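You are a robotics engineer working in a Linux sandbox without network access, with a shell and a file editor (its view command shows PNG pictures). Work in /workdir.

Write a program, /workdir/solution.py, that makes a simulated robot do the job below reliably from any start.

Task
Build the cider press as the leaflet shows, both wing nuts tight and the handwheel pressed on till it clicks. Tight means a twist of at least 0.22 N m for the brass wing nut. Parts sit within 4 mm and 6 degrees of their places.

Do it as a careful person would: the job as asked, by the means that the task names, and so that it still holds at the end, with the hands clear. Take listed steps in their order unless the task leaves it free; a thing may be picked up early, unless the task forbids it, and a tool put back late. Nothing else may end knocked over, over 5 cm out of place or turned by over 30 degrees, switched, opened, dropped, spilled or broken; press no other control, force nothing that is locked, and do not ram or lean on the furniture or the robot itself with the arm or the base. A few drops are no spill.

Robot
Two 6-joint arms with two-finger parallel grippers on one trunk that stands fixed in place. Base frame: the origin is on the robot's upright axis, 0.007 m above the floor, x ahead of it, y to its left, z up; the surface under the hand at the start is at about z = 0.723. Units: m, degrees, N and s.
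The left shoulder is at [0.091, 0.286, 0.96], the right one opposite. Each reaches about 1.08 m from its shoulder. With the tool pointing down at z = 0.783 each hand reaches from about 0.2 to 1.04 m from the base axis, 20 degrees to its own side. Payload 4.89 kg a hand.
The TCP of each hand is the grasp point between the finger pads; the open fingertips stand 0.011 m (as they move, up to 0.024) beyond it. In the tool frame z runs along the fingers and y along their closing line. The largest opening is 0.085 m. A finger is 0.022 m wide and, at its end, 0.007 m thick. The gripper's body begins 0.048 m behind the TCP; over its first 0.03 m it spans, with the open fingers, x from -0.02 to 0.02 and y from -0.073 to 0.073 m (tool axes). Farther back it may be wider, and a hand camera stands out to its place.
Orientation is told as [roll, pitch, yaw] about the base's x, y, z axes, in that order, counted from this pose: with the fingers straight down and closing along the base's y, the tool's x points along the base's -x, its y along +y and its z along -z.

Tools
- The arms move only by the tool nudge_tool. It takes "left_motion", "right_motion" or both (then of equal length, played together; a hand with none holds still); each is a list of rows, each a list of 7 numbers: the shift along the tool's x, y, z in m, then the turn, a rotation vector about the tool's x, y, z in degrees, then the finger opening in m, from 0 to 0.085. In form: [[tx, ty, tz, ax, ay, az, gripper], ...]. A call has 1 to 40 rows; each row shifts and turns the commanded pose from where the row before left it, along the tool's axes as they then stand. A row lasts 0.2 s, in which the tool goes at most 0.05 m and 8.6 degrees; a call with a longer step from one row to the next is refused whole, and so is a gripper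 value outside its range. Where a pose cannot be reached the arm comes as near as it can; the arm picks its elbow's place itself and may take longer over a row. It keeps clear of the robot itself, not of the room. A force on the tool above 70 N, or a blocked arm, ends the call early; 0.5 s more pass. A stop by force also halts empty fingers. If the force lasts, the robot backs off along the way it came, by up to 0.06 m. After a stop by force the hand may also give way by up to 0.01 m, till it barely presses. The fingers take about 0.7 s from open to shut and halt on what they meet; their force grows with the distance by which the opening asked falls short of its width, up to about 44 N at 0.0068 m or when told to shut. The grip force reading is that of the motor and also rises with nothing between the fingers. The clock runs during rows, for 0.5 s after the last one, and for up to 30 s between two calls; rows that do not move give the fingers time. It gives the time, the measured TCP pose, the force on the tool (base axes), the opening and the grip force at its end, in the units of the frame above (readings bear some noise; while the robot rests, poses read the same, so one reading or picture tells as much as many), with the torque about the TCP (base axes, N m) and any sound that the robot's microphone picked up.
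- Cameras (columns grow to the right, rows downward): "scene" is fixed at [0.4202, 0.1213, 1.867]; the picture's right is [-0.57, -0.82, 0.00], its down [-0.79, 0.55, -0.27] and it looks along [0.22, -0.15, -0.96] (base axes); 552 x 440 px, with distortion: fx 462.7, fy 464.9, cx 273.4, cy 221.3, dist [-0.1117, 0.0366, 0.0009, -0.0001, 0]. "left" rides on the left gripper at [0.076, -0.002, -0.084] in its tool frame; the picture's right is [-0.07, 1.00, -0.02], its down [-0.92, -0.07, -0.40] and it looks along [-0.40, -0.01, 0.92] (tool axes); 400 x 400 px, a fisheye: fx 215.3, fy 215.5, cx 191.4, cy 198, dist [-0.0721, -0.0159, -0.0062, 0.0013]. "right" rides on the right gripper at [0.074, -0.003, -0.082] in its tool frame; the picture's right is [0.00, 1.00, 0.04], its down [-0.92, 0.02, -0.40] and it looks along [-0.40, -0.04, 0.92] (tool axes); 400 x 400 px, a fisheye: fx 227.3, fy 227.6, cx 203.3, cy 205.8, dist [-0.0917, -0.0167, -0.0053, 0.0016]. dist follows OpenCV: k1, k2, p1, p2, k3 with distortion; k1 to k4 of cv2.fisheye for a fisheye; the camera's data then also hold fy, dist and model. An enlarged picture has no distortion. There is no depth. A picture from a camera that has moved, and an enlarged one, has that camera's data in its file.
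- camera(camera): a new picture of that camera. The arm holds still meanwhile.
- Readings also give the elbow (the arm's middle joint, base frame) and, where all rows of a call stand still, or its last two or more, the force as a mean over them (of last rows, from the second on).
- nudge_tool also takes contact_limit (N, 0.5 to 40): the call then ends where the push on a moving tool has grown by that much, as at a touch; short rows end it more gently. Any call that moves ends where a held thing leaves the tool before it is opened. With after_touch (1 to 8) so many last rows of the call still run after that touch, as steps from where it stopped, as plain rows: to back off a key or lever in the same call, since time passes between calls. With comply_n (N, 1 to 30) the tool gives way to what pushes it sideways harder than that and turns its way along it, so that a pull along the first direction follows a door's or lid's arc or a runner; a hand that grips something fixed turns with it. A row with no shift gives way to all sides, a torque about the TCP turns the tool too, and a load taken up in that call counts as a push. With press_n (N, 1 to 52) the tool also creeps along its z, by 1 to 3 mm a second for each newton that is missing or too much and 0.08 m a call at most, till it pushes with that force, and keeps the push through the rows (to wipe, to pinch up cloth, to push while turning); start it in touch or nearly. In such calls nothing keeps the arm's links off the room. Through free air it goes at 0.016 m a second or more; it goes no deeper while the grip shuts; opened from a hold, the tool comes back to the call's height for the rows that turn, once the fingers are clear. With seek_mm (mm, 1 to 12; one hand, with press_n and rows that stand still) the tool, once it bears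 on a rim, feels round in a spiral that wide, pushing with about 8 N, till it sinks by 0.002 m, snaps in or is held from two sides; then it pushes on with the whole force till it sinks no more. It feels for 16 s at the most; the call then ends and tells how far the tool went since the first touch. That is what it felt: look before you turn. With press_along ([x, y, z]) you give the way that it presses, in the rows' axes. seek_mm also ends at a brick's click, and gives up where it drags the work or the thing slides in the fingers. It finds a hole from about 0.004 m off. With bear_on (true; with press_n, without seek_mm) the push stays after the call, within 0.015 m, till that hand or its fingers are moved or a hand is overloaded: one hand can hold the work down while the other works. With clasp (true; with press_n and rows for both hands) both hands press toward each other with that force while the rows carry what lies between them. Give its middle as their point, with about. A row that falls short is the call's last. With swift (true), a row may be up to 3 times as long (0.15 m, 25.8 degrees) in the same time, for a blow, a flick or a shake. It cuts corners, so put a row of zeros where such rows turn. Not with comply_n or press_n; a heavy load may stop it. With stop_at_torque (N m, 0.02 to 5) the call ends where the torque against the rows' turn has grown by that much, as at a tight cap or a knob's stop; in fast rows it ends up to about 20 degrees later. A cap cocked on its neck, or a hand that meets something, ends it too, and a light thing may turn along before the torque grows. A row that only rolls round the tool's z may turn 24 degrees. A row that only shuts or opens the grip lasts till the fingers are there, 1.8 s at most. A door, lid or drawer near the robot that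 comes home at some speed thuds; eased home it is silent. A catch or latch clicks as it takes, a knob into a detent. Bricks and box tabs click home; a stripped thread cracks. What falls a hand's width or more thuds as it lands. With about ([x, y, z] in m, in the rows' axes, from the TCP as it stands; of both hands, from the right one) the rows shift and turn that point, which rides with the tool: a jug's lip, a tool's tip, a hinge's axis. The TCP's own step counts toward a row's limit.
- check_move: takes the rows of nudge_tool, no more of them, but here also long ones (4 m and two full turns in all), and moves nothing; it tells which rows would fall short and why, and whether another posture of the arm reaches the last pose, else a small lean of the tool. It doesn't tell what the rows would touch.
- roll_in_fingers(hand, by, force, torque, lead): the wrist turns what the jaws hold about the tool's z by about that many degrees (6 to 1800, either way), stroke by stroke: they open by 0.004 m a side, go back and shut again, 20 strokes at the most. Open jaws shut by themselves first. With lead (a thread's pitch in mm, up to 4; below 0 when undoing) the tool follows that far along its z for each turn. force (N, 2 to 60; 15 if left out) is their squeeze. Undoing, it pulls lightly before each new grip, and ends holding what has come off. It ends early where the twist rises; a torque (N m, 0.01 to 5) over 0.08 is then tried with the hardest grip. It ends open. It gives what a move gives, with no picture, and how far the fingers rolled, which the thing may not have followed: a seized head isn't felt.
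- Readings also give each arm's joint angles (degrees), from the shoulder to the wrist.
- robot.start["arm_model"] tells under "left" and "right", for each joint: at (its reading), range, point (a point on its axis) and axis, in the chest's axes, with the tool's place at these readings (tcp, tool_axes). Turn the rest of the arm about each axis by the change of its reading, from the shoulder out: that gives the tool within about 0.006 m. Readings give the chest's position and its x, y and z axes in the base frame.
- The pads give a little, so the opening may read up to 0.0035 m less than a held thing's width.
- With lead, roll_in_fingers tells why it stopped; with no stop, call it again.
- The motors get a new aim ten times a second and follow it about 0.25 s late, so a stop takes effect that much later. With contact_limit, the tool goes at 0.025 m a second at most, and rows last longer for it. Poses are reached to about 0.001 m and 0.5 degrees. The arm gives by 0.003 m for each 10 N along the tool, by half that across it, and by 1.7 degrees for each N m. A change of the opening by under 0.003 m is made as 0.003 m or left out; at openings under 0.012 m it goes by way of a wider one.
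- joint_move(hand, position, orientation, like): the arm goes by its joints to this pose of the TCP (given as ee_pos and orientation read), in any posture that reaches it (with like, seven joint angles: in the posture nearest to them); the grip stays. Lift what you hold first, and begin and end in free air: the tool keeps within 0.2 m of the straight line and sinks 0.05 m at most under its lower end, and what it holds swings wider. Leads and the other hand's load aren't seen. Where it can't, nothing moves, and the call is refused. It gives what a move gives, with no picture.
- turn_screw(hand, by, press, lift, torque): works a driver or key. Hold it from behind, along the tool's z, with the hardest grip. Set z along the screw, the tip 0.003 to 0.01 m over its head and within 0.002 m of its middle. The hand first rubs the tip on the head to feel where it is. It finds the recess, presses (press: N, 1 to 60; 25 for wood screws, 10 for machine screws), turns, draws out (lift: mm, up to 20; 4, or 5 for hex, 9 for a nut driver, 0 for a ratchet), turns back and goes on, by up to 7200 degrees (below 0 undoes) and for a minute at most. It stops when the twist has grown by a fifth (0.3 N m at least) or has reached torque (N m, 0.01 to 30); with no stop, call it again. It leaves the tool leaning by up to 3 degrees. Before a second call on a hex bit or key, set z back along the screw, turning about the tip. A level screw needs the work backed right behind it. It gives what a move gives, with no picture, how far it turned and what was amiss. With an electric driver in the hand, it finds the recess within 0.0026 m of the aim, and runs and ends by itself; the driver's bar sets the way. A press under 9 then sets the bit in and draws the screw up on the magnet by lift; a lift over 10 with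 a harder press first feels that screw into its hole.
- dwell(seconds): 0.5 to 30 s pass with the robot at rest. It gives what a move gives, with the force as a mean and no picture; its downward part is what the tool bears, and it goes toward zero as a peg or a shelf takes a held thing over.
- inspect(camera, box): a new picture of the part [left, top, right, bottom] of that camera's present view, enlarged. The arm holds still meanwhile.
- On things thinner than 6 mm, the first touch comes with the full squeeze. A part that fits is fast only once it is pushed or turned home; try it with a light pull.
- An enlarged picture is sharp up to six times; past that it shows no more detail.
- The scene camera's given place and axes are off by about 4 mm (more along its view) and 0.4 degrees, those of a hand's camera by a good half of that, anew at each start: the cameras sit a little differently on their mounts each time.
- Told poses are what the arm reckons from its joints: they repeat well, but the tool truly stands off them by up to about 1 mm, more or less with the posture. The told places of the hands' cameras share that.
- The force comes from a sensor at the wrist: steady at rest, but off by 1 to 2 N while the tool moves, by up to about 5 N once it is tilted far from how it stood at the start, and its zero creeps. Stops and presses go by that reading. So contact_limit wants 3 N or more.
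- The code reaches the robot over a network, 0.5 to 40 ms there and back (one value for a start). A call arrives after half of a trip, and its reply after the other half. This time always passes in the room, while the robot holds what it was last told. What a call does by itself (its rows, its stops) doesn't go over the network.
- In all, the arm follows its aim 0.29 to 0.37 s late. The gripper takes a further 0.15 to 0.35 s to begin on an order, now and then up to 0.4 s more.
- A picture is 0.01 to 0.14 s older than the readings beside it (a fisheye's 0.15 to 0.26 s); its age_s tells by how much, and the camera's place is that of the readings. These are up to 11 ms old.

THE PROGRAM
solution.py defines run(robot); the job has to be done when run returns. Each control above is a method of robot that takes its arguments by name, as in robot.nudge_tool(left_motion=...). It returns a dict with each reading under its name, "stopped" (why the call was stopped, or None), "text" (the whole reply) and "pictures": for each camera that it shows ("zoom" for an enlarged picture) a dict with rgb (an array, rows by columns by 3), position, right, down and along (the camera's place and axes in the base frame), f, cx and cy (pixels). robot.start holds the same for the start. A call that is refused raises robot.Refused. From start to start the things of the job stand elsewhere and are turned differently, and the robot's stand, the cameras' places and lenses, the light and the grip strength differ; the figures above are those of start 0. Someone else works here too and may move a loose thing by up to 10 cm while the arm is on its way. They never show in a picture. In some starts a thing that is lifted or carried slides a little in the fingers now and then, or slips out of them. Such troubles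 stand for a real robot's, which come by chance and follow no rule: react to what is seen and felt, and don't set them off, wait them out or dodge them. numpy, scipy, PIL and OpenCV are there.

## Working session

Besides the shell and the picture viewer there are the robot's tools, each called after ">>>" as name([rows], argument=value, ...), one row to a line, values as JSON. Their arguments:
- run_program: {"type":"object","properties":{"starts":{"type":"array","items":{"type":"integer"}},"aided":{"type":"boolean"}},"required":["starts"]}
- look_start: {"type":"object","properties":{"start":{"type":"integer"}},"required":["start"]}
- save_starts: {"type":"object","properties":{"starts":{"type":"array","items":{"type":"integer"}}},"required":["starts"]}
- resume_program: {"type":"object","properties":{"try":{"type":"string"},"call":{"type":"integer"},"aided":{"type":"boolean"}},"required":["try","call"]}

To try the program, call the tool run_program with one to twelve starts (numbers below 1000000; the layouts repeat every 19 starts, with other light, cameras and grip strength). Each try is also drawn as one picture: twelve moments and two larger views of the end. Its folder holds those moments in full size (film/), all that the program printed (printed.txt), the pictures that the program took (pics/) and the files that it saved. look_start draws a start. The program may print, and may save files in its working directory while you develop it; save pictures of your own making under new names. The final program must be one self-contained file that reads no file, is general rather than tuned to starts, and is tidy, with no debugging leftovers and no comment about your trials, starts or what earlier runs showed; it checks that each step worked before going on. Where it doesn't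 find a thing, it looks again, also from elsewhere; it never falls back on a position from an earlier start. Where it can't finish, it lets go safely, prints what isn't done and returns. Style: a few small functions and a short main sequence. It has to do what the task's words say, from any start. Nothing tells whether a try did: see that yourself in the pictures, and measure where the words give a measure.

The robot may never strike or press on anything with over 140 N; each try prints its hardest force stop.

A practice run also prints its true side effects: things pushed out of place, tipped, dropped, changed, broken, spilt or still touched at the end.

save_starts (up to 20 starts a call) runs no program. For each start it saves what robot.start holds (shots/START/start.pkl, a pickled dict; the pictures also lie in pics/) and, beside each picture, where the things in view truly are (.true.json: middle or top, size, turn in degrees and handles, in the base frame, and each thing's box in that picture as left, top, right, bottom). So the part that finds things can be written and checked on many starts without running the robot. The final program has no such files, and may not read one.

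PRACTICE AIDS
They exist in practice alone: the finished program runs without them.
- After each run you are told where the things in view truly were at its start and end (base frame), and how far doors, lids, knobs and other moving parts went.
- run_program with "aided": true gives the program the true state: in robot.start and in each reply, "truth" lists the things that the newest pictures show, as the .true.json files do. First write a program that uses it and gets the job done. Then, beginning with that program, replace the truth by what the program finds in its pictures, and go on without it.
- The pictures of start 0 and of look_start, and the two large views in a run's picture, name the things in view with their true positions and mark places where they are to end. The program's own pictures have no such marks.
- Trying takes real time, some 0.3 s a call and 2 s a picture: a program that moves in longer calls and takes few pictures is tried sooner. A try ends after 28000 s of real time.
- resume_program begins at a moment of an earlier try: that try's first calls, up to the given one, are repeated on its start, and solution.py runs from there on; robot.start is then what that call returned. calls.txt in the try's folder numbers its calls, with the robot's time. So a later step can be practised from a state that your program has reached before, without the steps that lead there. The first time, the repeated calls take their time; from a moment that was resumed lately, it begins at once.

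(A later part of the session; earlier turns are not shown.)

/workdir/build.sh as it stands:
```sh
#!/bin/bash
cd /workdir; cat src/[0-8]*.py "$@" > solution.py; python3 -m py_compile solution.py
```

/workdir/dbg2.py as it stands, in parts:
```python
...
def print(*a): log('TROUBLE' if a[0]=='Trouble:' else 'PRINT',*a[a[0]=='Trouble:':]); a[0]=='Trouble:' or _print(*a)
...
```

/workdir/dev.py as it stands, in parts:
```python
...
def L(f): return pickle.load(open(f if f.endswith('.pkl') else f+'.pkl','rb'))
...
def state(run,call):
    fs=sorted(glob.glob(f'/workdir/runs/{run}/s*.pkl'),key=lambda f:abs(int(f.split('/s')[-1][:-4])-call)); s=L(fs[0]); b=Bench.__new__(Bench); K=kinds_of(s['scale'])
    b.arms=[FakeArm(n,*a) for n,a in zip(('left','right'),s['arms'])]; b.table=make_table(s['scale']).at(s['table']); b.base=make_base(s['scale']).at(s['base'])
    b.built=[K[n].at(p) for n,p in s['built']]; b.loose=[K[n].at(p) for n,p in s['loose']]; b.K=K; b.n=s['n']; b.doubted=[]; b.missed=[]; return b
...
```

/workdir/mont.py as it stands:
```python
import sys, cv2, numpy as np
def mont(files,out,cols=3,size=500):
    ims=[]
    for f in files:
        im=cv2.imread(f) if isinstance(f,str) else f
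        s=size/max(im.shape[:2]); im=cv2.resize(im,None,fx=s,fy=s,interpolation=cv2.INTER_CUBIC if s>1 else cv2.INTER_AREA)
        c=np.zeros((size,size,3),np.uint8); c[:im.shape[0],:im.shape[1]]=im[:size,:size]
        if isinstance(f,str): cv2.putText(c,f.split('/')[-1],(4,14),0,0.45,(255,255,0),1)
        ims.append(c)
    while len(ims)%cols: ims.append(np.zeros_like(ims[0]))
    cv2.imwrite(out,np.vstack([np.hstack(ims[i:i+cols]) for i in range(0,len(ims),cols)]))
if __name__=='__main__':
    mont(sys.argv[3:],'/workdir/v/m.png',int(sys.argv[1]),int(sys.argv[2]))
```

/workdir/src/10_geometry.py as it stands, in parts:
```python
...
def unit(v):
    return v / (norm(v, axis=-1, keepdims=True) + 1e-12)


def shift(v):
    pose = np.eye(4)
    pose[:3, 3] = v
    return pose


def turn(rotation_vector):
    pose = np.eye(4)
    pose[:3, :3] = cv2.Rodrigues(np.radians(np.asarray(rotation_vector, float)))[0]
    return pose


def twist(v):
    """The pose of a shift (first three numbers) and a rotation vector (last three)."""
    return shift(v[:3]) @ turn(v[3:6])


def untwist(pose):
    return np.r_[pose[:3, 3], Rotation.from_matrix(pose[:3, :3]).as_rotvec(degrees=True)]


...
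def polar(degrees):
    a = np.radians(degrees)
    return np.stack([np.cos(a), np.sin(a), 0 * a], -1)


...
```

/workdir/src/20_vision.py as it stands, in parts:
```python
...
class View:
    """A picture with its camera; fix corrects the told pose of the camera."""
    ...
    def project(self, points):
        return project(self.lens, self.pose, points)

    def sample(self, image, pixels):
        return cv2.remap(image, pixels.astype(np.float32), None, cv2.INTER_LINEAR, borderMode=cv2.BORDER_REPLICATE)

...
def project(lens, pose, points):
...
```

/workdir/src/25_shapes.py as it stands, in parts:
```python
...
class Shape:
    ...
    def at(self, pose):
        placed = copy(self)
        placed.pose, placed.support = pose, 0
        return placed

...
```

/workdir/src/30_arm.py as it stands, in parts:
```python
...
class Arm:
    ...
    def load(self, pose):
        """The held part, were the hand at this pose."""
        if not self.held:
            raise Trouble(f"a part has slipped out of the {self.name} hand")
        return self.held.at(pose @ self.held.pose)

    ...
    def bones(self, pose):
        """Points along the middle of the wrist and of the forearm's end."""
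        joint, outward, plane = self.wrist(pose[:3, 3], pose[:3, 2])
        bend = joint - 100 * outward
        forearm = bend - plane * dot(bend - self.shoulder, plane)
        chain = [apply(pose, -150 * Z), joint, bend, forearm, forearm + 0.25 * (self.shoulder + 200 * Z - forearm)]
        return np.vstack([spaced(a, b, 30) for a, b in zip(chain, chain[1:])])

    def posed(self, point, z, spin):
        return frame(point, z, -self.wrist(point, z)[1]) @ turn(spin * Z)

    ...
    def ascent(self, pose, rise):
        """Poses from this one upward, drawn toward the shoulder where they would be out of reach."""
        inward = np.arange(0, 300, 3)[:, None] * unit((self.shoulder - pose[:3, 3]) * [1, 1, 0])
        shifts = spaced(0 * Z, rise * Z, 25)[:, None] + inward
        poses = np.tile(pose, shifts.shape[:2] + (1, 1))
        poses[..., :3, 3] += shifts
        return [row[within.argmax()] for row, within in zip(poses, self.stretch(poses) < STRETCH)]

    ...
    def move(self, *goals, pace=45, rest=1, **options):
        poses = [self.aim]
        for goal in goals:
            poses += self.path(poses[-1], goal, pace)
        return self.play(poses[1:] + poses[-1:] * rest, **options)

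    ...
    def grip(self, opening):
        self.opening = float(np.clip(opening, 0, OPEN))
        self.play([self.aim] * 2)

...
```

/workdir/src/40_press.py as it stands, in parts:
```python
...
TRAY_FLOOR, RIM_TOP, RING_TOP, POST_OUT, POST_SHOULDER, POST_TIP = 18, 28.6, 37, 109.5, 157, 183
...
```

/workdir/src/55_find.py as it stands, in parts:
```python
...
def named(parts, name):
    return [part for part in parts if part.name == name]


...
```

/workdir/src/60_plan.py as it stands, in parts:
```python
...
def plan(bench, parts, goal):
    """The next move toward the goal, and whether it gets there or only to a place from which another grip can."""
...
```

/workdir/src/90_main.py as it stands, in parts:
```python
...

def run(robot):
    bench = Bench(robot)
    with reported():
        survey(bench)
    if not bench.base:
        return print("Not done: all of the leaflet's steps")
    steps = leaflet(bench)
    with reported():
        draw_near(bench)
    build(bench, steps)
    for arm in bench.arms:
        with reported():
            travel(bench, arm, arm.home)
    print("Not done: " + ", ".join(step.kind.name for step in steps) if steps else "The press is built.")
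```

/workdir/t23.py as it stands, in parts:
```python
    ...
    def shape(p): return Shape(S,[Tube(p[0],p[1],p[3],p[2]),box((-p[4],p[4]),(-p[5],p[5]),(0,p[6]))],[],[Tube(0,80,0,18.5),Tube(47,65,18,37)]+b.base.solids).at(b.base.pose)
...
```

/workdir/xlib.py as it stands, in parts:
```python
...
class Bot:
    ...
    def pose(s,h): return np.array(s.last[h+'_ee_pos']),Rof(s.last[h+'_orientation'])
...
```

View /workdir/v/m.png

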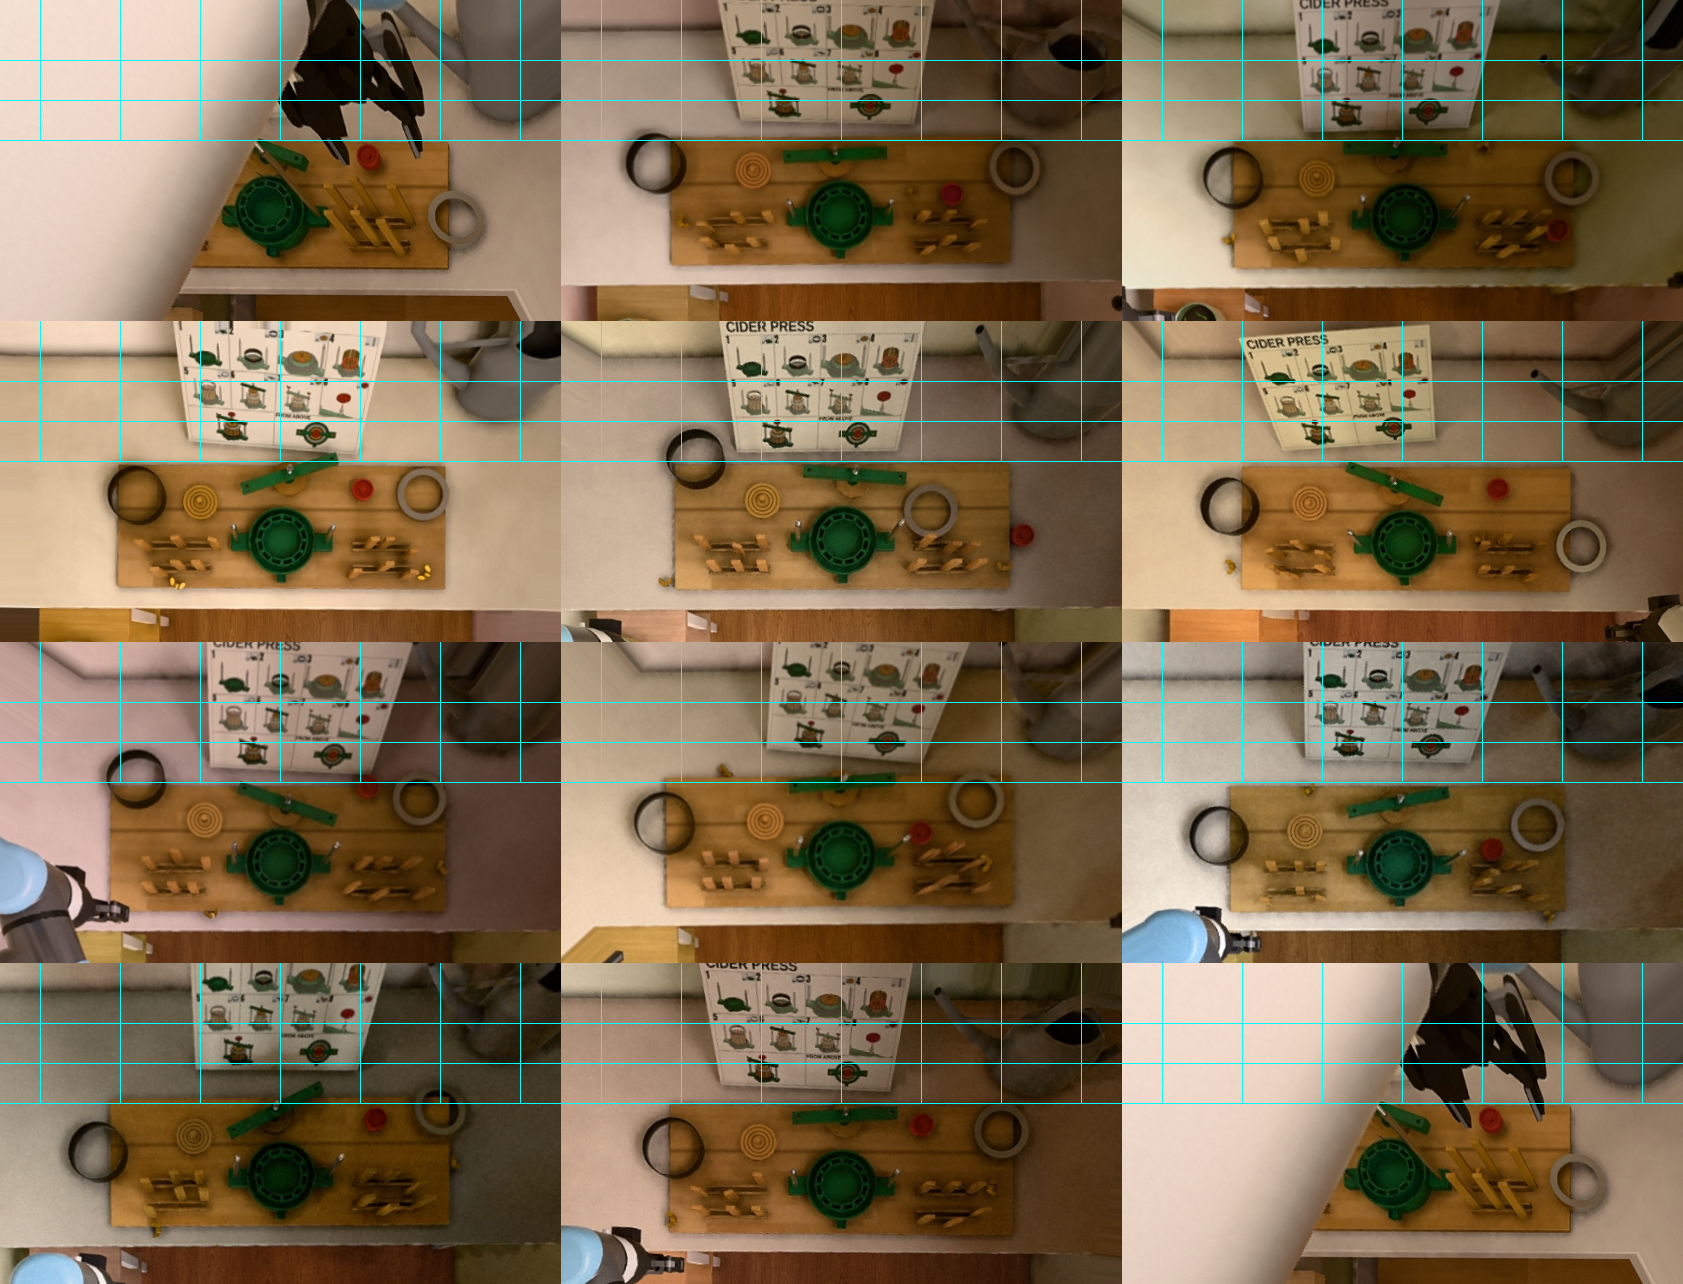

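```bash
cd /workdir; grep -A22 "^STEP 16" runs/022_start107/log.txt | grep -v "tighten\|twist_home" | head -18 | cut -c1-170; grep SWEEP runs/022_start107/log.txt | tail -1; grep "^ plan" runs/022_start109/log.txt | sed -n '17,34p' | cut -c1-170; grep -B6 -A3 ^TROUBLE runs/022_start110/log.txt | cut -c1-150
```

```text
STEP 16 wing nut call 422 real 1259
  exam 145 sup 0.88 [0.5 0.  0. ] tilt 90
 plan right c34 w10/22 tilt 43/31 spin -62/95 from [ -10. -370.    8.  -85.  -31.   -1.] [  62.  243.    3.  -10.   24. -133.]
  fit take 147 sup 0.89 [-0.3  0.3 -0.1]
  mv take r #431 [ 718.2 -377.3  775.4] dz 1.3 F [-1.7  3.6  2.5] Tz 0.21 w 10.8  
  mv set_down r #434 [803.9 198.3 775.3] dz 5.2 F [-0.7  0.4  0.5] Tz -0.04 w 10.8 touch 
STEP 16 wing nut call 436 real 1366
  exam 148 sup 0.93 [0.7 1.2 0.5] tilt 124
TROUBLE no hand can get at the wing nut
  base sup 0.46 [ 0.5 -0.9 -0.5]
  fit sweep 150 sup 0.35 [ 0.3 -0.2  0. ]
SWEEP 150 3 of 3 wi68[224, 283, -5, 125] wi61[63, 244, 10, 2]
STEP 16 wing nut call 485 real 1449
  exam 170 sup 0.85 [0.2 0.3 0.9] tilt 1
 plan left c9 w4/16 tilt 1/0 spin -50/78 from [ 63. 245.  -0.  -1.  -0.  48.] FINAL
  fit take 172 sup 0.86 [-0.4  0.1 -1.4]
  mv take l #494 [826.1 204.5 777.1] dz 0.0 F [-0.2  0.2  0.4] Tz -0.01 w 4.1  
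  meas 173 err [ 0.3 -0.3 -0.1] held [ 0.4  0.  -0.1 -0.2  0.2  0.2] 0.81
SWEEP 444 2 of 2 wi66[224, 283, -5, 125]
 plan left c25 w10/22 tilt 42/31 spin -18/-60 from [-125.  295.   -4.  -88.  -16.  -21.] [-61. 372.   3. -20.   3. -15.]
 plan right c29 w10/22 tilt 19/20 spin -78/18 from [  39. -426.   -4.   29. -117.  122.] [  75. -327.    9.  -62.  -80.   80.]
 plan left c10 w4/16 tilt 1/0 spin 25/84 from [-62. 372.  -1.  -0.   1. -10.] FINAL
 plan right c16 w10/22 tilt 16/10 spin 16/15 from [  79. -332.    8.  -48.  -85.   66.] [ -50. -372.    9.  -62.  -80.   80.]
 plan right c16 w10/22 tilt 18/10 spin -40/-11 from [ -46. -371.    8.  -79.  -69.   93.] [  75. -333.    9.  -76.  -58.   58.]
 plan right c16 w10/22 tilt 18/0 spin 42/14 from [  79. -335.    7.  -64.  -68.   45.] [ -50. -372.    9.  -62.  -80.   80.]
 plan right c16 w10/22 tilt 16/10 spin 13/17 from [ -49. -377.    7.  -48.  -84.   65.] [  75. -327.    9.  -62.  -80.   80.]
 plan right c21 w10/22 tilt 16/10 spin 6/49 from [ -46. -375.    7.  -43.  -88.   69.] [  75. -333.    9.  -76.  -58.   58.]
 plan right c17 w10/22 tilt 16/10 spin -7/-15 from [  76. -329.    7.  -87.  -46.   72.] [ -50. -378.    9.  -76.  -58.   58.]
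 plan right c15 w10/22 tilt 16/10 spin -12/-11 from [ -45. -373.    7.  -86.  -47.   74.] [  75. -333.    9.  -76.  -58.   58.]
 plan right c16 w10/22 tilt 18/0 spin 42/14 from [  79. -335.    7.  -64.  -68.   45.] [ -50. -372.    9.  -62.  -80.   80.]
 plan right c17 w10/22 tilt 16/10 spin 13/18 from [ -49. -376.    7.  -48.  -84.   65.] [  75. -327.    9.  -62.  -80.   80.]
 plan right c16 w10/22 tilt 17/10 spin 18/15 from [  76. -331.    7.  -48.  -85.   64.] [ -50. -372.    9.  -62.  -80.   80.]
 plan right c16 w10/22 tilt 18/10 spin -41/-11 from [ -46. -371.    7.  -79.  -70.   93.] [  75. -333.    9.  -76.  -58.   58.]
 plan right c17 w10/22 tilt 18/0 spin 42/14 from [  80. -334.    6.  -64.  -68.   45.] [ -50. -372.    9.  -62.  -80.   80.]
 plan right c17 w10/22 tilt 16/10 spin 13/18 from [ -50. -376.    7.  -48.  -85.   66.] [  75. -327.    9.  -62.  -80.   80.]
 plan right c16 w10/22 tilt 16/10 spin 18/15 from [  76. -331.    7.  -49.  -84.   64.] [ -50. -372.    9.  -62.  -80.   80.]
 plan right c16 w10/22 tilt 18/10 spin -40/-11 from [ -46. -372.    7.  -79.  -69.   93.] [  75. -333.    9.  -76.  -58.   58.]
  fit take 161 sup 0.88 [-0.1  0.  -0.1]
  mv take r #545 [ 796.5 -113.9  780. ] dz 0.1 F [ 0.9 -0.6 -0.1] Tz 0.0 w 10.5  
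  mv set_down r #547 [ 674.8 -266.   777.9] dz 2.9 F [-0.3  0.1  1.2] Tz 0.05 w 10.5 touch 
  mv let_go r #549 [ 683.  -310.9  803.4] dz -3.4 F [ 0.3 -0.1  0.1] Tz 0.02 w 22.5  the arm was blocked (forearm on something outside 
STEP 17 wing nut call 549 real 1717
  mv travel r #550 [ 683.3 -310.7  885.9] dz -32.6 F [ 0.5 -0.7  0.3] Tz 0.03 w 85.2  the arm was blocked; the commanded pose is now th 
TROUBLE the right hand was stopped in row 7 (right hand): the arm was blocked; the commanded pose is now the measured one
  base sup 0.52 [ 0.1  0.1 -0.2]
  fit sweep 162 sup 0.44 [-0.1  0.  -0. ]
SWEEP 162 2 of 2 wi73[-58, -380, 10, 0]
```

```bash
cd /workdir; ls runs/022_start110 | grep -v pkl; ls runs/022_start110/film | head -20; grep -n "" runs/022_start110/calls.txt | sed -n '547,552p' | cut -c1-300; grep "^ plan" runs/022_start110/log.txt | tail -5; ls runs/022_start110/pics | tail -3; ls runs/022_start110/pics | wc -l
```

```text
calls.txt
film
film.png
log.txt
pics
printed.txt
solution.py
00_0s.png
01_48s.png
02_86s.png
03_177s.png
04_285s.png
05_404s.png
06_630s.png
07_820s.png
08_1019s.png
09_1263s.png
10_1478s.png
11_1747s.png
547:547 1377.2 s nudge_tool
548:548 1378.8 s nudge_tool
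549:549 1380.2 s nudge_tool
550:550 1382.8 s nudge_tool
551:551 1384.4 s nudge_tool
552:552 1385.9 s nudge_tool
 plan right c23 w10/22 tilt 19/0 spin -112/-3 from [  -2. -360.    7.   24.  118. -120.] [  75. -243.    9.  -76.  -58.   58.]
 plan left c10 w4/16 tilt 0/0 spin 18/84 from [ 64. 324.  -0.  -0.   0.  -7.] FINAL
 plan right c27 w10/22 tilt 17/61 spin -0/12 from [  77. -239.    8.  -87.  -48.   73.] [ -59. -379.    3.  -20.   -3.   15.]
 plan right c10 w4/16 tilt 0/0 spin -6/-69 from [ -58. -380.    0.    0.    0.    7.] FINAL
 plan right c9 w56/68 tilt 6/10 spin -17/-2 from [ 149. -197.   -1.   -5.   -2. -150.] FINAL
758_zoom.png
759_zoom.json
759_zoom.png
400
```

```bash
cd /workdir; export OMP_NUM_THREADS=1; cat > t29.py <<'E'
from dev import *
b=state('022_start110',536); p=named(b.loose,'wing nut')[0]; q=p.at(b.table.pose@twist([77,-239,8,-87,-48,73])); b.loose[b.loose.index(p)]=q
S=b.base.scale; m,f=plan(b,[q],b.base.pose@shift(S*np.array([0,-POST_OUT,POST_TIP-4.5]))@turn(90*Z))
a,c=m.start@m.grip.pose,m.goal@m.grip.pose; print(untwist(a).tolist(),untwist(c).tolist()); print(c[:3,2],m.arm.bones(c)[::2].round())
open('e9.py','w').write('''
def run(robot):
    arm=Arm(robot,'right'); a,c=twist(%r),twist(%r)
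    def st(t): print(t,arm.at[:3,3].round(),arm.reply['right_joint angles'],arm.reply['right_elbow'],arm.reply['stopped'])
    arm.grip(22); arm.move(shift(170*Z)@a); st('a'); arm.move(shift(130*Z)@c); st('c'); arm.move(shift(5*Z)@c); st('low')
    arm.move(*[arm.ascent(arm.aim @ shift(-back * Z), 0)[0] for back in (20, 40, 60, 80)],pace=10); st('back'); robot.camera(camera='scene'); robot.camera(camera='left')
'''%(untwist(a).tolist(),untwist(c).tolist()))
E
python3 t29.py && ./build.sh e9.py
```

```text
[796.6334047580119, -113.81652737603663, 779.6444969984093, -26.905836959650156, 172.4120930993678, -24.95987390100578] [674.8121689386834, -265.7014548605954, 779.0330579868681, -53.698788038597066, -119.63308509732344, -63.21140604998109]
[-0.17  0.86 -0.48] [[ 701. -395.  851.]
 [ 709. -434.  873.]
 [ 717. -474.  895.]
 [ 698. -468.  912.]
 [ 662. -458.  944.]
 [ 643. -452.  960.]
 [ 628. -504.  960.]
 [ 613. -555.  960.]
 [ 606. -581.  960.]
 [ 560. -567.  977.]
 [ 515. -554.  993.]
 [ 469. -541. 1010.]]
```

>>> run_program(starts=[110], aided=true)

```text
start 110: the program ran to its end; ended at 13 s after 7 calls; force stops 0; side effects: none; picture: runs/023_start110/film.png
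truly, at the start (base frame, m): drain plate middle [0.841, 0.339, 0.76], turned 21.0 degrees; black foot hoop middle [0.815, 0.546, 0.764], turned 150.0 degrees; steel top hoop middle [0.887, -0.259, 0.755], turned -138.0 degrees; screw beam middle [0.903, 0.129, 0.792], turned -85.0 degrees; oak stave middle [0.664, 0.328, 0.798], turned 92.0 degrees; oak stave middle [0.662, 0.386, 0.798], turned -88.0 degrees; oak stave middle [0.66, 0.463, 0.798], turned 91.0 degrees; oak stave middle [0.74, 0.328, 0.798], turned 87.0 degrees; oak stave middle [0.697, 0.392, 0.798], turned 106.0 degrees; oak stave middle [0.703, 0.468, 0.798], turned 77.0 degrees; oak stave middle [0.658, -0.072, 0.798], turned 95.0 degrees; oak stave middle [0.652, -0.135, 0.798], turned 104.0 degrees; oak stave middle [0.68, -0.203, 0.798], turned 97.0 degrees; oak stave middle [0.734, -0.07, 0.798], turned 92.0 degrees; oak stave middle [0.736, -0.129, 0.798], turned 92.0 degrees; oak stave middle [0.737, -0.187, 0.798], turned 92.0 degrees
truly, at the end (base frame, m): drain plate middle [0.841, 0.339, 0.76], turned 21.0 degrees; black foot hoop middle [0.815, 0.546, 0.764], turned 150.0 degrees; steel top hoop middle [0.887, -0.259, 0.755], turned -138.0 degrees; screw beam middle [0.903, 0.129, 0.792], turned -85.0 degrees; oak stave middle [0.664, 0.328, 0.798], turned 92.0 degrees; oak stave middle [0.662, 0.386, 0.798], turned -88.0 degrees; oak stave middle [0.66, 0.463, 0.798], turned 91.0 degrees; oak stave middle [0.74, 0.328, 0.798], turned 87.0 degrees; oak stave middle [0.697, 0.392, 0.798], turned 106.0 degrees; oak stave middle [0.703, 0.468, 0.798], turned 77.0 degrees; oak stave middle [0.658, -0.072, 0.798], turned 95.0 degrees; oak stave middle [0.652, -0.135, 0.798],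 turned 104.0 degrees; oak stave middle [0.68, -0.203, 0.798], turned 97.0 degrees; oak stave middle [0.734, -0.07, 0.798], turned 92.0 degrees; oak stave middle [0.736, -0.129, 0.798], turned 92.0 degrees; oak stave middle [0.737, -0.187, 0.798], turned 92.0 degrees
a [ 796. -114.  949.] [17.9, 46.0, 0.0, 55.3, 102.4, 106.6, 0.2] [0.3491, -0.3191, 1.255] None
c [ 676. -266.  910.] [-16.3, 34.9, 0.0, 88.6, 83.3, 39.3, 12.2] [0.295, -0.482, 1.309] None
low [ 674. -265.  783.] [-16.4, 46.0, 0.0, 92.0, 97.7, 39.1, 12.3] [0.355, -0.5, 1.2546] None
back [ 679. -300.  809.] [-19.0, 44.6, 0.0, 88.7, 89.7, 41.2, 8.9] [0.344, -0.511, 1.263] stopped in row 11 (right hand): the arm was blocked (forearm on something outside); the commanded pose is now the measured one
```

```bash
cd /workdir; ls runs/023_start110/pics runs/023_start110/film | tr '\n' ' '; python3 - <<'E'
import cv2
im=cv2.imread('runs/023_start110/film.png'); print(im.shape); h=im.shape[0]; cv2.imwrite('v/m.png',im[int(h*.55):])
E
```

```text
runs/023_start110/film: 00_0s.png 01_0s.png 02_8s.png 03_8s.png 04_8s.png 05_8s.png 06_13s.png 07_13s.png 08_13s.png 09_13s.png 10_13s.png 11_13s.png  runs/023_start110/pics: 000_left.json 000_left.png 000_right.json 000_right.png 000_scene.json 000_scene.png 007_scene.json 007_scene.png 008_left.json 008_left.png (1000, 1280, 3)
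```

View /workdir/v/m.png

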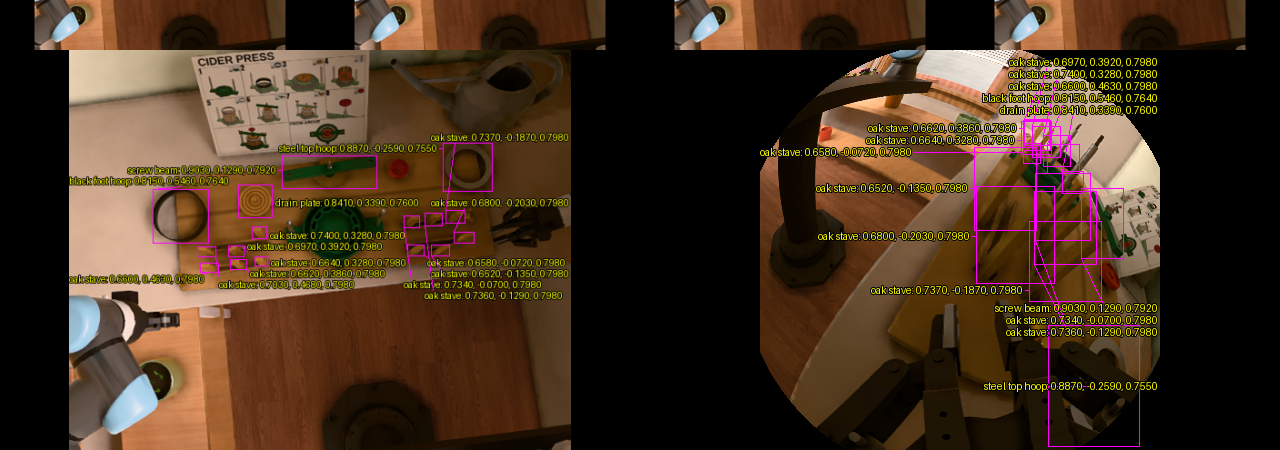

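```bash
cd /workdir; export OMP_NUM_THREADS=1; cat > e9.py <<'E'
import pickle
def run(robot):
    P=[]
    for name in ('right','left'):
        arm=Arm(robot,name); s=arm.side
        for p,z in (([600,150*s,1150],[0.3,0.75*s,-0.6]),([450,250*s,1250],[0.5,0.6*s,-0.5]),([700,200*s,1100],[0.8,0.3*s,-0.4])):
            print(arm.move(arm.posed(np.array(p),unit(np.array(z)),0),rest=3)); P.append(robot.camera(camera=name)['pictures'][name])
        arm.move(arm.home)
    pickle.dump(P,open('P.pkl','wb'))
E
./build.sh e9.py
```

```text
(no output)
```

>>> run_program(starts=[110], aided=true)

```text
start 110: the program ran to its end; ended at 23 s after 14 calls; force stops 0; side effects: none; picture: runs/024_start110/film.png
truly, at the start (base frame, m): drain plate middle [0.841, 0.339, 0.76], turned 21.0 degrees; black foot hoop middle [0.815, 0.546, 0.764], turned 150.0 degrees; steel top hoop middle [0.887, -0.259, 0.755], turned -138.0 degrees; screw beam middle [0.903, 0.129, 0.792], turned -85.0 degrees; oak stave middle [0.664, 0.328, 0.798], turned 92.0 degrees; oak stave middle [0.662, 0.386, 0.798], turned -88.0 degrees; oak stave middle [0.66, 0.463, 0.798], turned 91.0 degrees; oak stave middle [0.74, 0.328, 0.798], turned 87.0 degrees; oak stave middle [0.697, 0.392, 0.798], turned 106.0 degrees; oak stave middle [0.703, 0.468, 0.798], turned 77.0 degrees; oak stave middle [0.658, -0.072, 0.798], turned 95.0 degrees; oak stave middle [0.652, -0.135, 0.798], turned 104.0 degrees; oak stave middle [0.68, -0.203, 0.798], turned 97.0 degrees; oak stave middle [0.734, -0.07, 0.798], turned 92.0 degrees; oak stave middle [0.736, -0.129, 0.798], turned 92.0 degrees; oak stave middle [0.737, -0.187, 0.798], turned 92.0 degrees
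truly, at the end (base frame, m): drain plate middle [0.841, 0.339, 0.76], turned 21.0 degrees; black foot hoop middle [0.815, 0.546, 0.764], turned 150.0 degrees; steel top hoop middle [0.887, -0.259, 0.755], turned -138.0 degrees; screw beam middle [0.903, 0.129, 0.792], turned -85.0 degrees; oak stave middle [0.664, 0.328, 0.798], turned 92.0 degrees; oak stave middle [0.662, 0.386, 0.798], turned -88.0 degrees; oak stave middle [0.66, 0.463, 0.798], turned 91.0 degrees; oak stave middle [0.74, 0.328, 0.798], turned 87.0 degrees; oak stave middle [0.697, 0.392, 0.798], turned 106.0 degrees; oak stave middle [0.703, 0.468, 0.798], turned 77.0 degrees; oak stave middle [0.658, -0.072, 0.798], turned 95.0 degrees; oak stave middle [0.652, -0.135, 0.798], turned 104.0 degrees; oak stave middle [0.68, -0.203, 0.798], turned 97.0 degrees; oak stave middle [0.734, -0.07, 0.798], turned 92.0 degrees; oak stave middle [0.736, -0.129, 0.798], turned 92.0 degrees; oak stave middle [0.737, -0.187, 0.798], turned 92.0 degrees
None
None
None
None
None
None
```

```bash
cd /workdir; export OMP_NUM_THREADS=1; cat > t30.py <<'E'
from dev import *
P=L('runs/024_start110/P'); ims=[]
for i,p in enumerate(P):
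    v=View(p); az,el=np.meshgrid(np.arange(0,-180,-.3)+(40 if i<3 else 140),np.arange(45,-75,-.3)); d=polar(az)*np.cos(np.radians(el))[...,None]+np.sin(np.radians(el))[...,None]*Z
    im=v.sample(np.ascontiguousarray(p['rgb'][:,:,::-1]),v.project(v.eye+1000*d)); im[d@v.pose[:3,2]<.3]=0; ims.append((255*(im/255)**.7).astype(np.uint8)); print(v.eye)
cv2.imwrite('v/m.png',np.vstack([np.hstack(ims[:3]),np.hstack(ims[3:])]))
E
python3 t30.py
```

```text
[ 514.5 -130.9 1221.3]
[ 342.9 -242.4 1283.6]
[ 591.8 -193.8 1070.5]
[ 511.4  129.9 1223.2]
[ 339.1  240.5 1286.1]
[ 587.9  192.4 1070.3]
```

View /workdir/v/m.png

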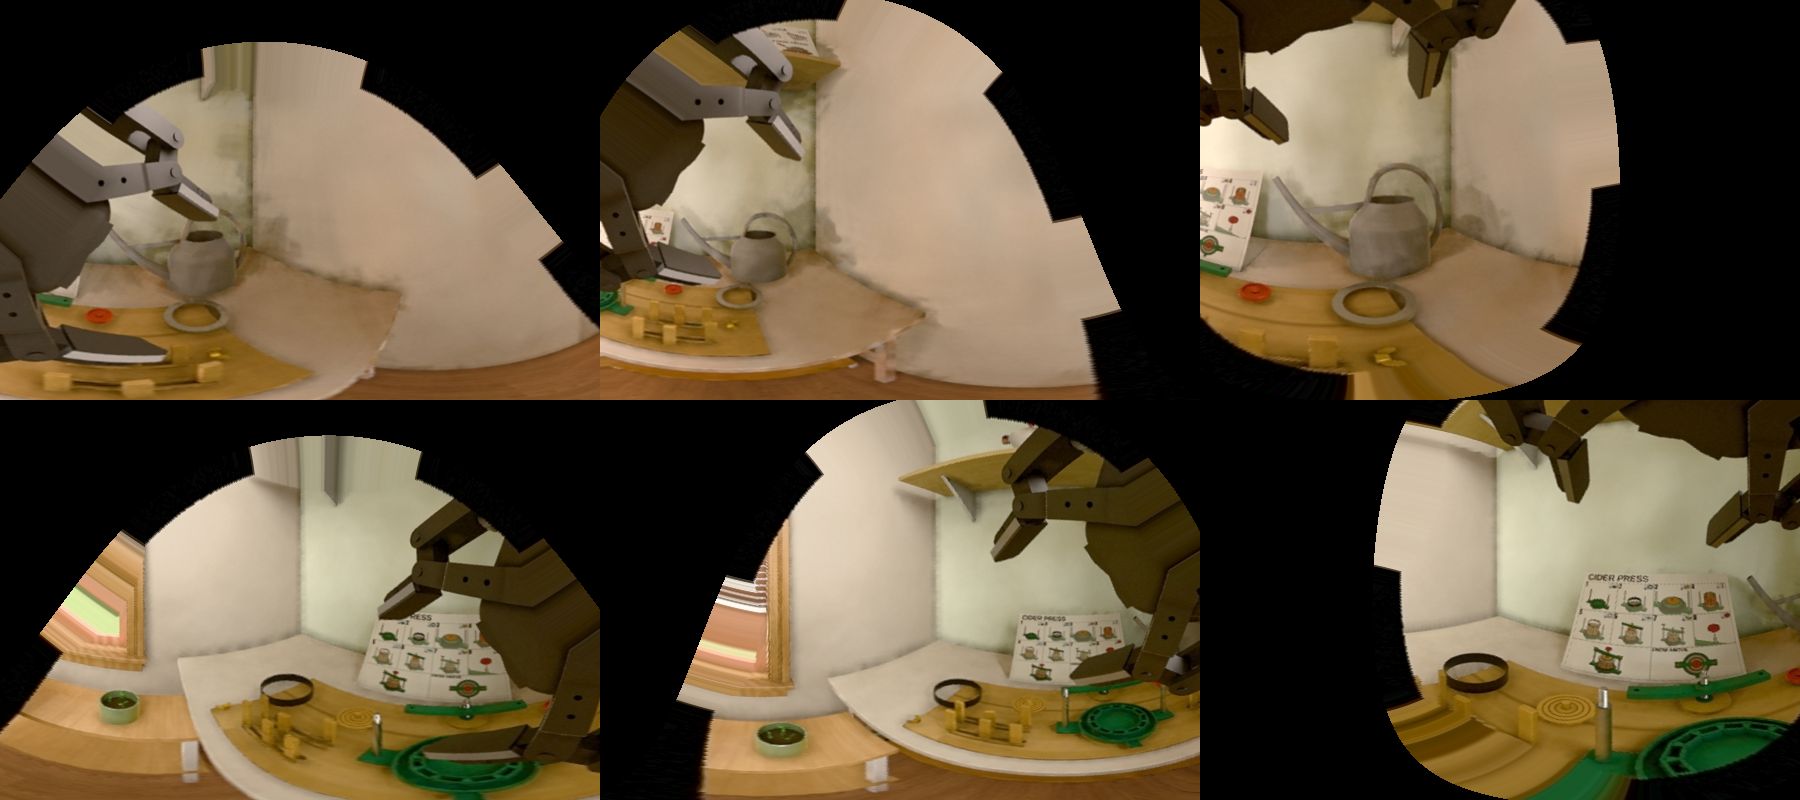

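```bash
cd /workdir
grep "^ plan\|^SWEEP\|^STEP.*oak" runs/022_start105/log.txt | awk '/^STEP/{s=$2;next}{print s,$0}' | sed -n '12,34p' | cut -c1-150; python3 - <<'E'
import pickle,numpy as np
T=pickle.load(open('truth.pkl','rb'))
for k,v in (T.items() if isinstance(T,dict) else enumerate(T)):
    b,th=v; y=np.median([(t['yaw']%180)-90 for t in th if 'stave' in t['name']]); print(k,np.round(np.array(b)[:2]*1000),round(y),end=' | ')
E
```

```text
10  plan left c9 w9/21 tilt 0/0 spin -87/-31 from [-81. 273.   0.   0.  -0.  87.] FINAL
10 SWEEP 106 9 of 9 wi65[20, -177, 7, 89] oa72[59, 217, 9, 89] wi74[-53, 443, -3, 88]
10  plan right c9 w9/21 tilt 0/0 spin -84/12 from [ -65. -193.   -1.   -0.    0.   93.] FINAL
11  plan right c8 w9/21 tilt 0/0 spin -86/98 from [ -65. -250.   -1.   -0.    0.   90.] FINAL
12  plan right c8 w9/21 tilt 0/0 spin 87/-19 from [ -83. -304.   -1.   -0.   -0.   92.] FINAL
13  plan left c27 w9/21 tilt 30/60 spin -49/46 from [ 33. 175.   9. -45.  81.  44.] [ 65. 330.   0.   0.   0. -45.]
13  plan left c8 w9/21 tilt 0/0 spin 49/-95 from [ 66. 330.  -1.   0.   0. 135.] FINAL
13 SWEEP 153 6 of 6 oa52[41, 133, 3, 90] wi68[19, -177, 7, 89] wi74[-54, 443, -4, 89]
13  plan left c21 w21/33 tilt 2/0 spin 58/13 from [ 61.  88.   4. -89. -20.  17.] [113. 227.   5. -76. -58.  58.]
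13  plan left c20 w21/33 tilt 3/0 spin 13/-11 from [113. 226.   4.  64. -79. -82.] [113. 343.   5.  76. -58. -58.]
13  plan left c18 w21/33 tilt 2/0 spin -12/13 from [114. 342.   4.  77. -57. -60.] [113. 227.   5.  62. -80. -80.]
13  plan left c19 w21/33 tilt 2/0 spin 11/18 from [ 18. 252.   4.  77.  57.  60.] [ 17. 343.   5.  76.  58.  58.]
13  plan left c19 w21/33 tilt 3/0 spin 19/13 from [113. 317.   4.  64. -79. -82.] [113. 227.   5.  62. -80. -80.]
13 SWEEP 188 6 of 6 oa64[64, 240, 4, 90] wi68[19, -177, 7, 90] wi77[-54, 443, -3, 89]
13  plan left c20 w21/33 tilt 2/0 spin 11/18 from [ 17. 252.   3.  77.  57.  60.] [ 17. 343.   5.  76.  58.  58.]
13  plan left c18 w21/33 tilt 2/0 spin 19/13 from [113. 317.   4.  63. -79. -82.] [113. 227.   5.  62. -80. -80.]
13  plan left c20 w21/33 tilt 2/0 spin 12/-12 from [114. 228.   3.  64. -79. -82.] [113. 343.   5.  76. -58. -58.]
13  plan left c19 w21/33 tilt 2/0 spin -11/12 from [ 18. 316.   4.  63.  79.  82.] [ 17. 253.   5.  76.  58.  58.]
13  plan left c20 w21/33 tilt 2/0 spin 12/-12 from [113. 228.   4.  64. -79. -81.] [113. 343.   5.  76. -58. -58.]
13 SWEEP 223 6 of 6 wi68[19, -177, 7, 90] oa70[65, 329, 4, 90] wi71[-54, 443, -3, 88]
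13  plan left c33 w21/33 tilt 45/45 spin -9/-21 from [114. 341.   5.  77. -57. -60.] [-60. 375.   0.   0.   0. -45.]
13  plan left c9 w9/21 tilt 0/0 spin 52/-95 from [-59. 375.  -1.  -0.   0. 136.] FINAL
13  plan right c11 w17/29 tilt 7/0 spin -6/-18 from [  -0. -437.   -4.    7.    0.   -5.] FINALTraceback (most recent call last):
  File "<stdin>", line 4, in <module>
TypeError: string indices must be integers, not 'str'
```

```bash
cd /workdir && ls && wc -l src/*.py && cat build.sh bd.sh lg.sh
```

```text
__pycache__
bak
bd.sh
build.sh
cal0.pkl
cal7.pkl
cal7.py
dbg.py
dbg2.py
dev.py
e1.py
e2.py
e3.py
e4.py
e5.py
e6.py
e7.py
e8.py
e9.py
ec.py
last.py
lg.sh
meas.py
mk.sh
mont.py
ov.py
pics
runs
shots
solution.py
src
start0
sub.py
t1.py
t10.py
t11.py
t12.py
t13.py
t14.py
t15.py
t16.py
t17.py
t18.py
t19.py
t2.py
t20.py
t21.py
t22.py
t23.py
t24.py
t25.py
t26.py
t27.py
t28.py
t29.py
t3.py
t30.py
t4.py
t5.py
t6.py
t7.py
t8.py
t9.py
tail_only.py
truth.pkl
v
xfit.py
xlib.py
   98 src/10_geometry.py
  183 src/20_vision.py
  138 src/25_shapes.py
  160 src/30_arm.py
  106 src/40_press.py
   95 src/50_parts.py
  195 src/55_find.py
  168 src/60_plan.py
  210 src/70_job.py
   69 src/90_main.py
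 1422 total
#!/bin/bash
cd /workdir; cat src/[0-8]*.py "$@" > solution.py; python3 -m py_compile solution.py
./build.sh dbg.py src/90_main.py dbg2.py "$@"
#!/bin/bash
# digest of a run's logs
for d in /workdir/runs/$1*; do echo "== $(basename $d) pecks $(grep -c '  meas' $d/log.txt) steps $(grep -c ^STEP $d/log.txt) minsup exam $(grep '  exam' $d/log.txt | awk '{print $4}' | sort | head -1) take $(grep 'fit take' $d/log.txt | awk '{print $5}' | sort | head -1) seated $(grep '  seated' $d/log.txt | awk '{print $5}' | sort | head -3 | tr '\n' ' ')"; grep -B${2:-1} "^TROUBLE" $d/log.txt | grep -v "^--" | cut -c1-150 | awk '!s[$0]++' | head -${3:-12}; grep "^END" $d/log.txt; done
```

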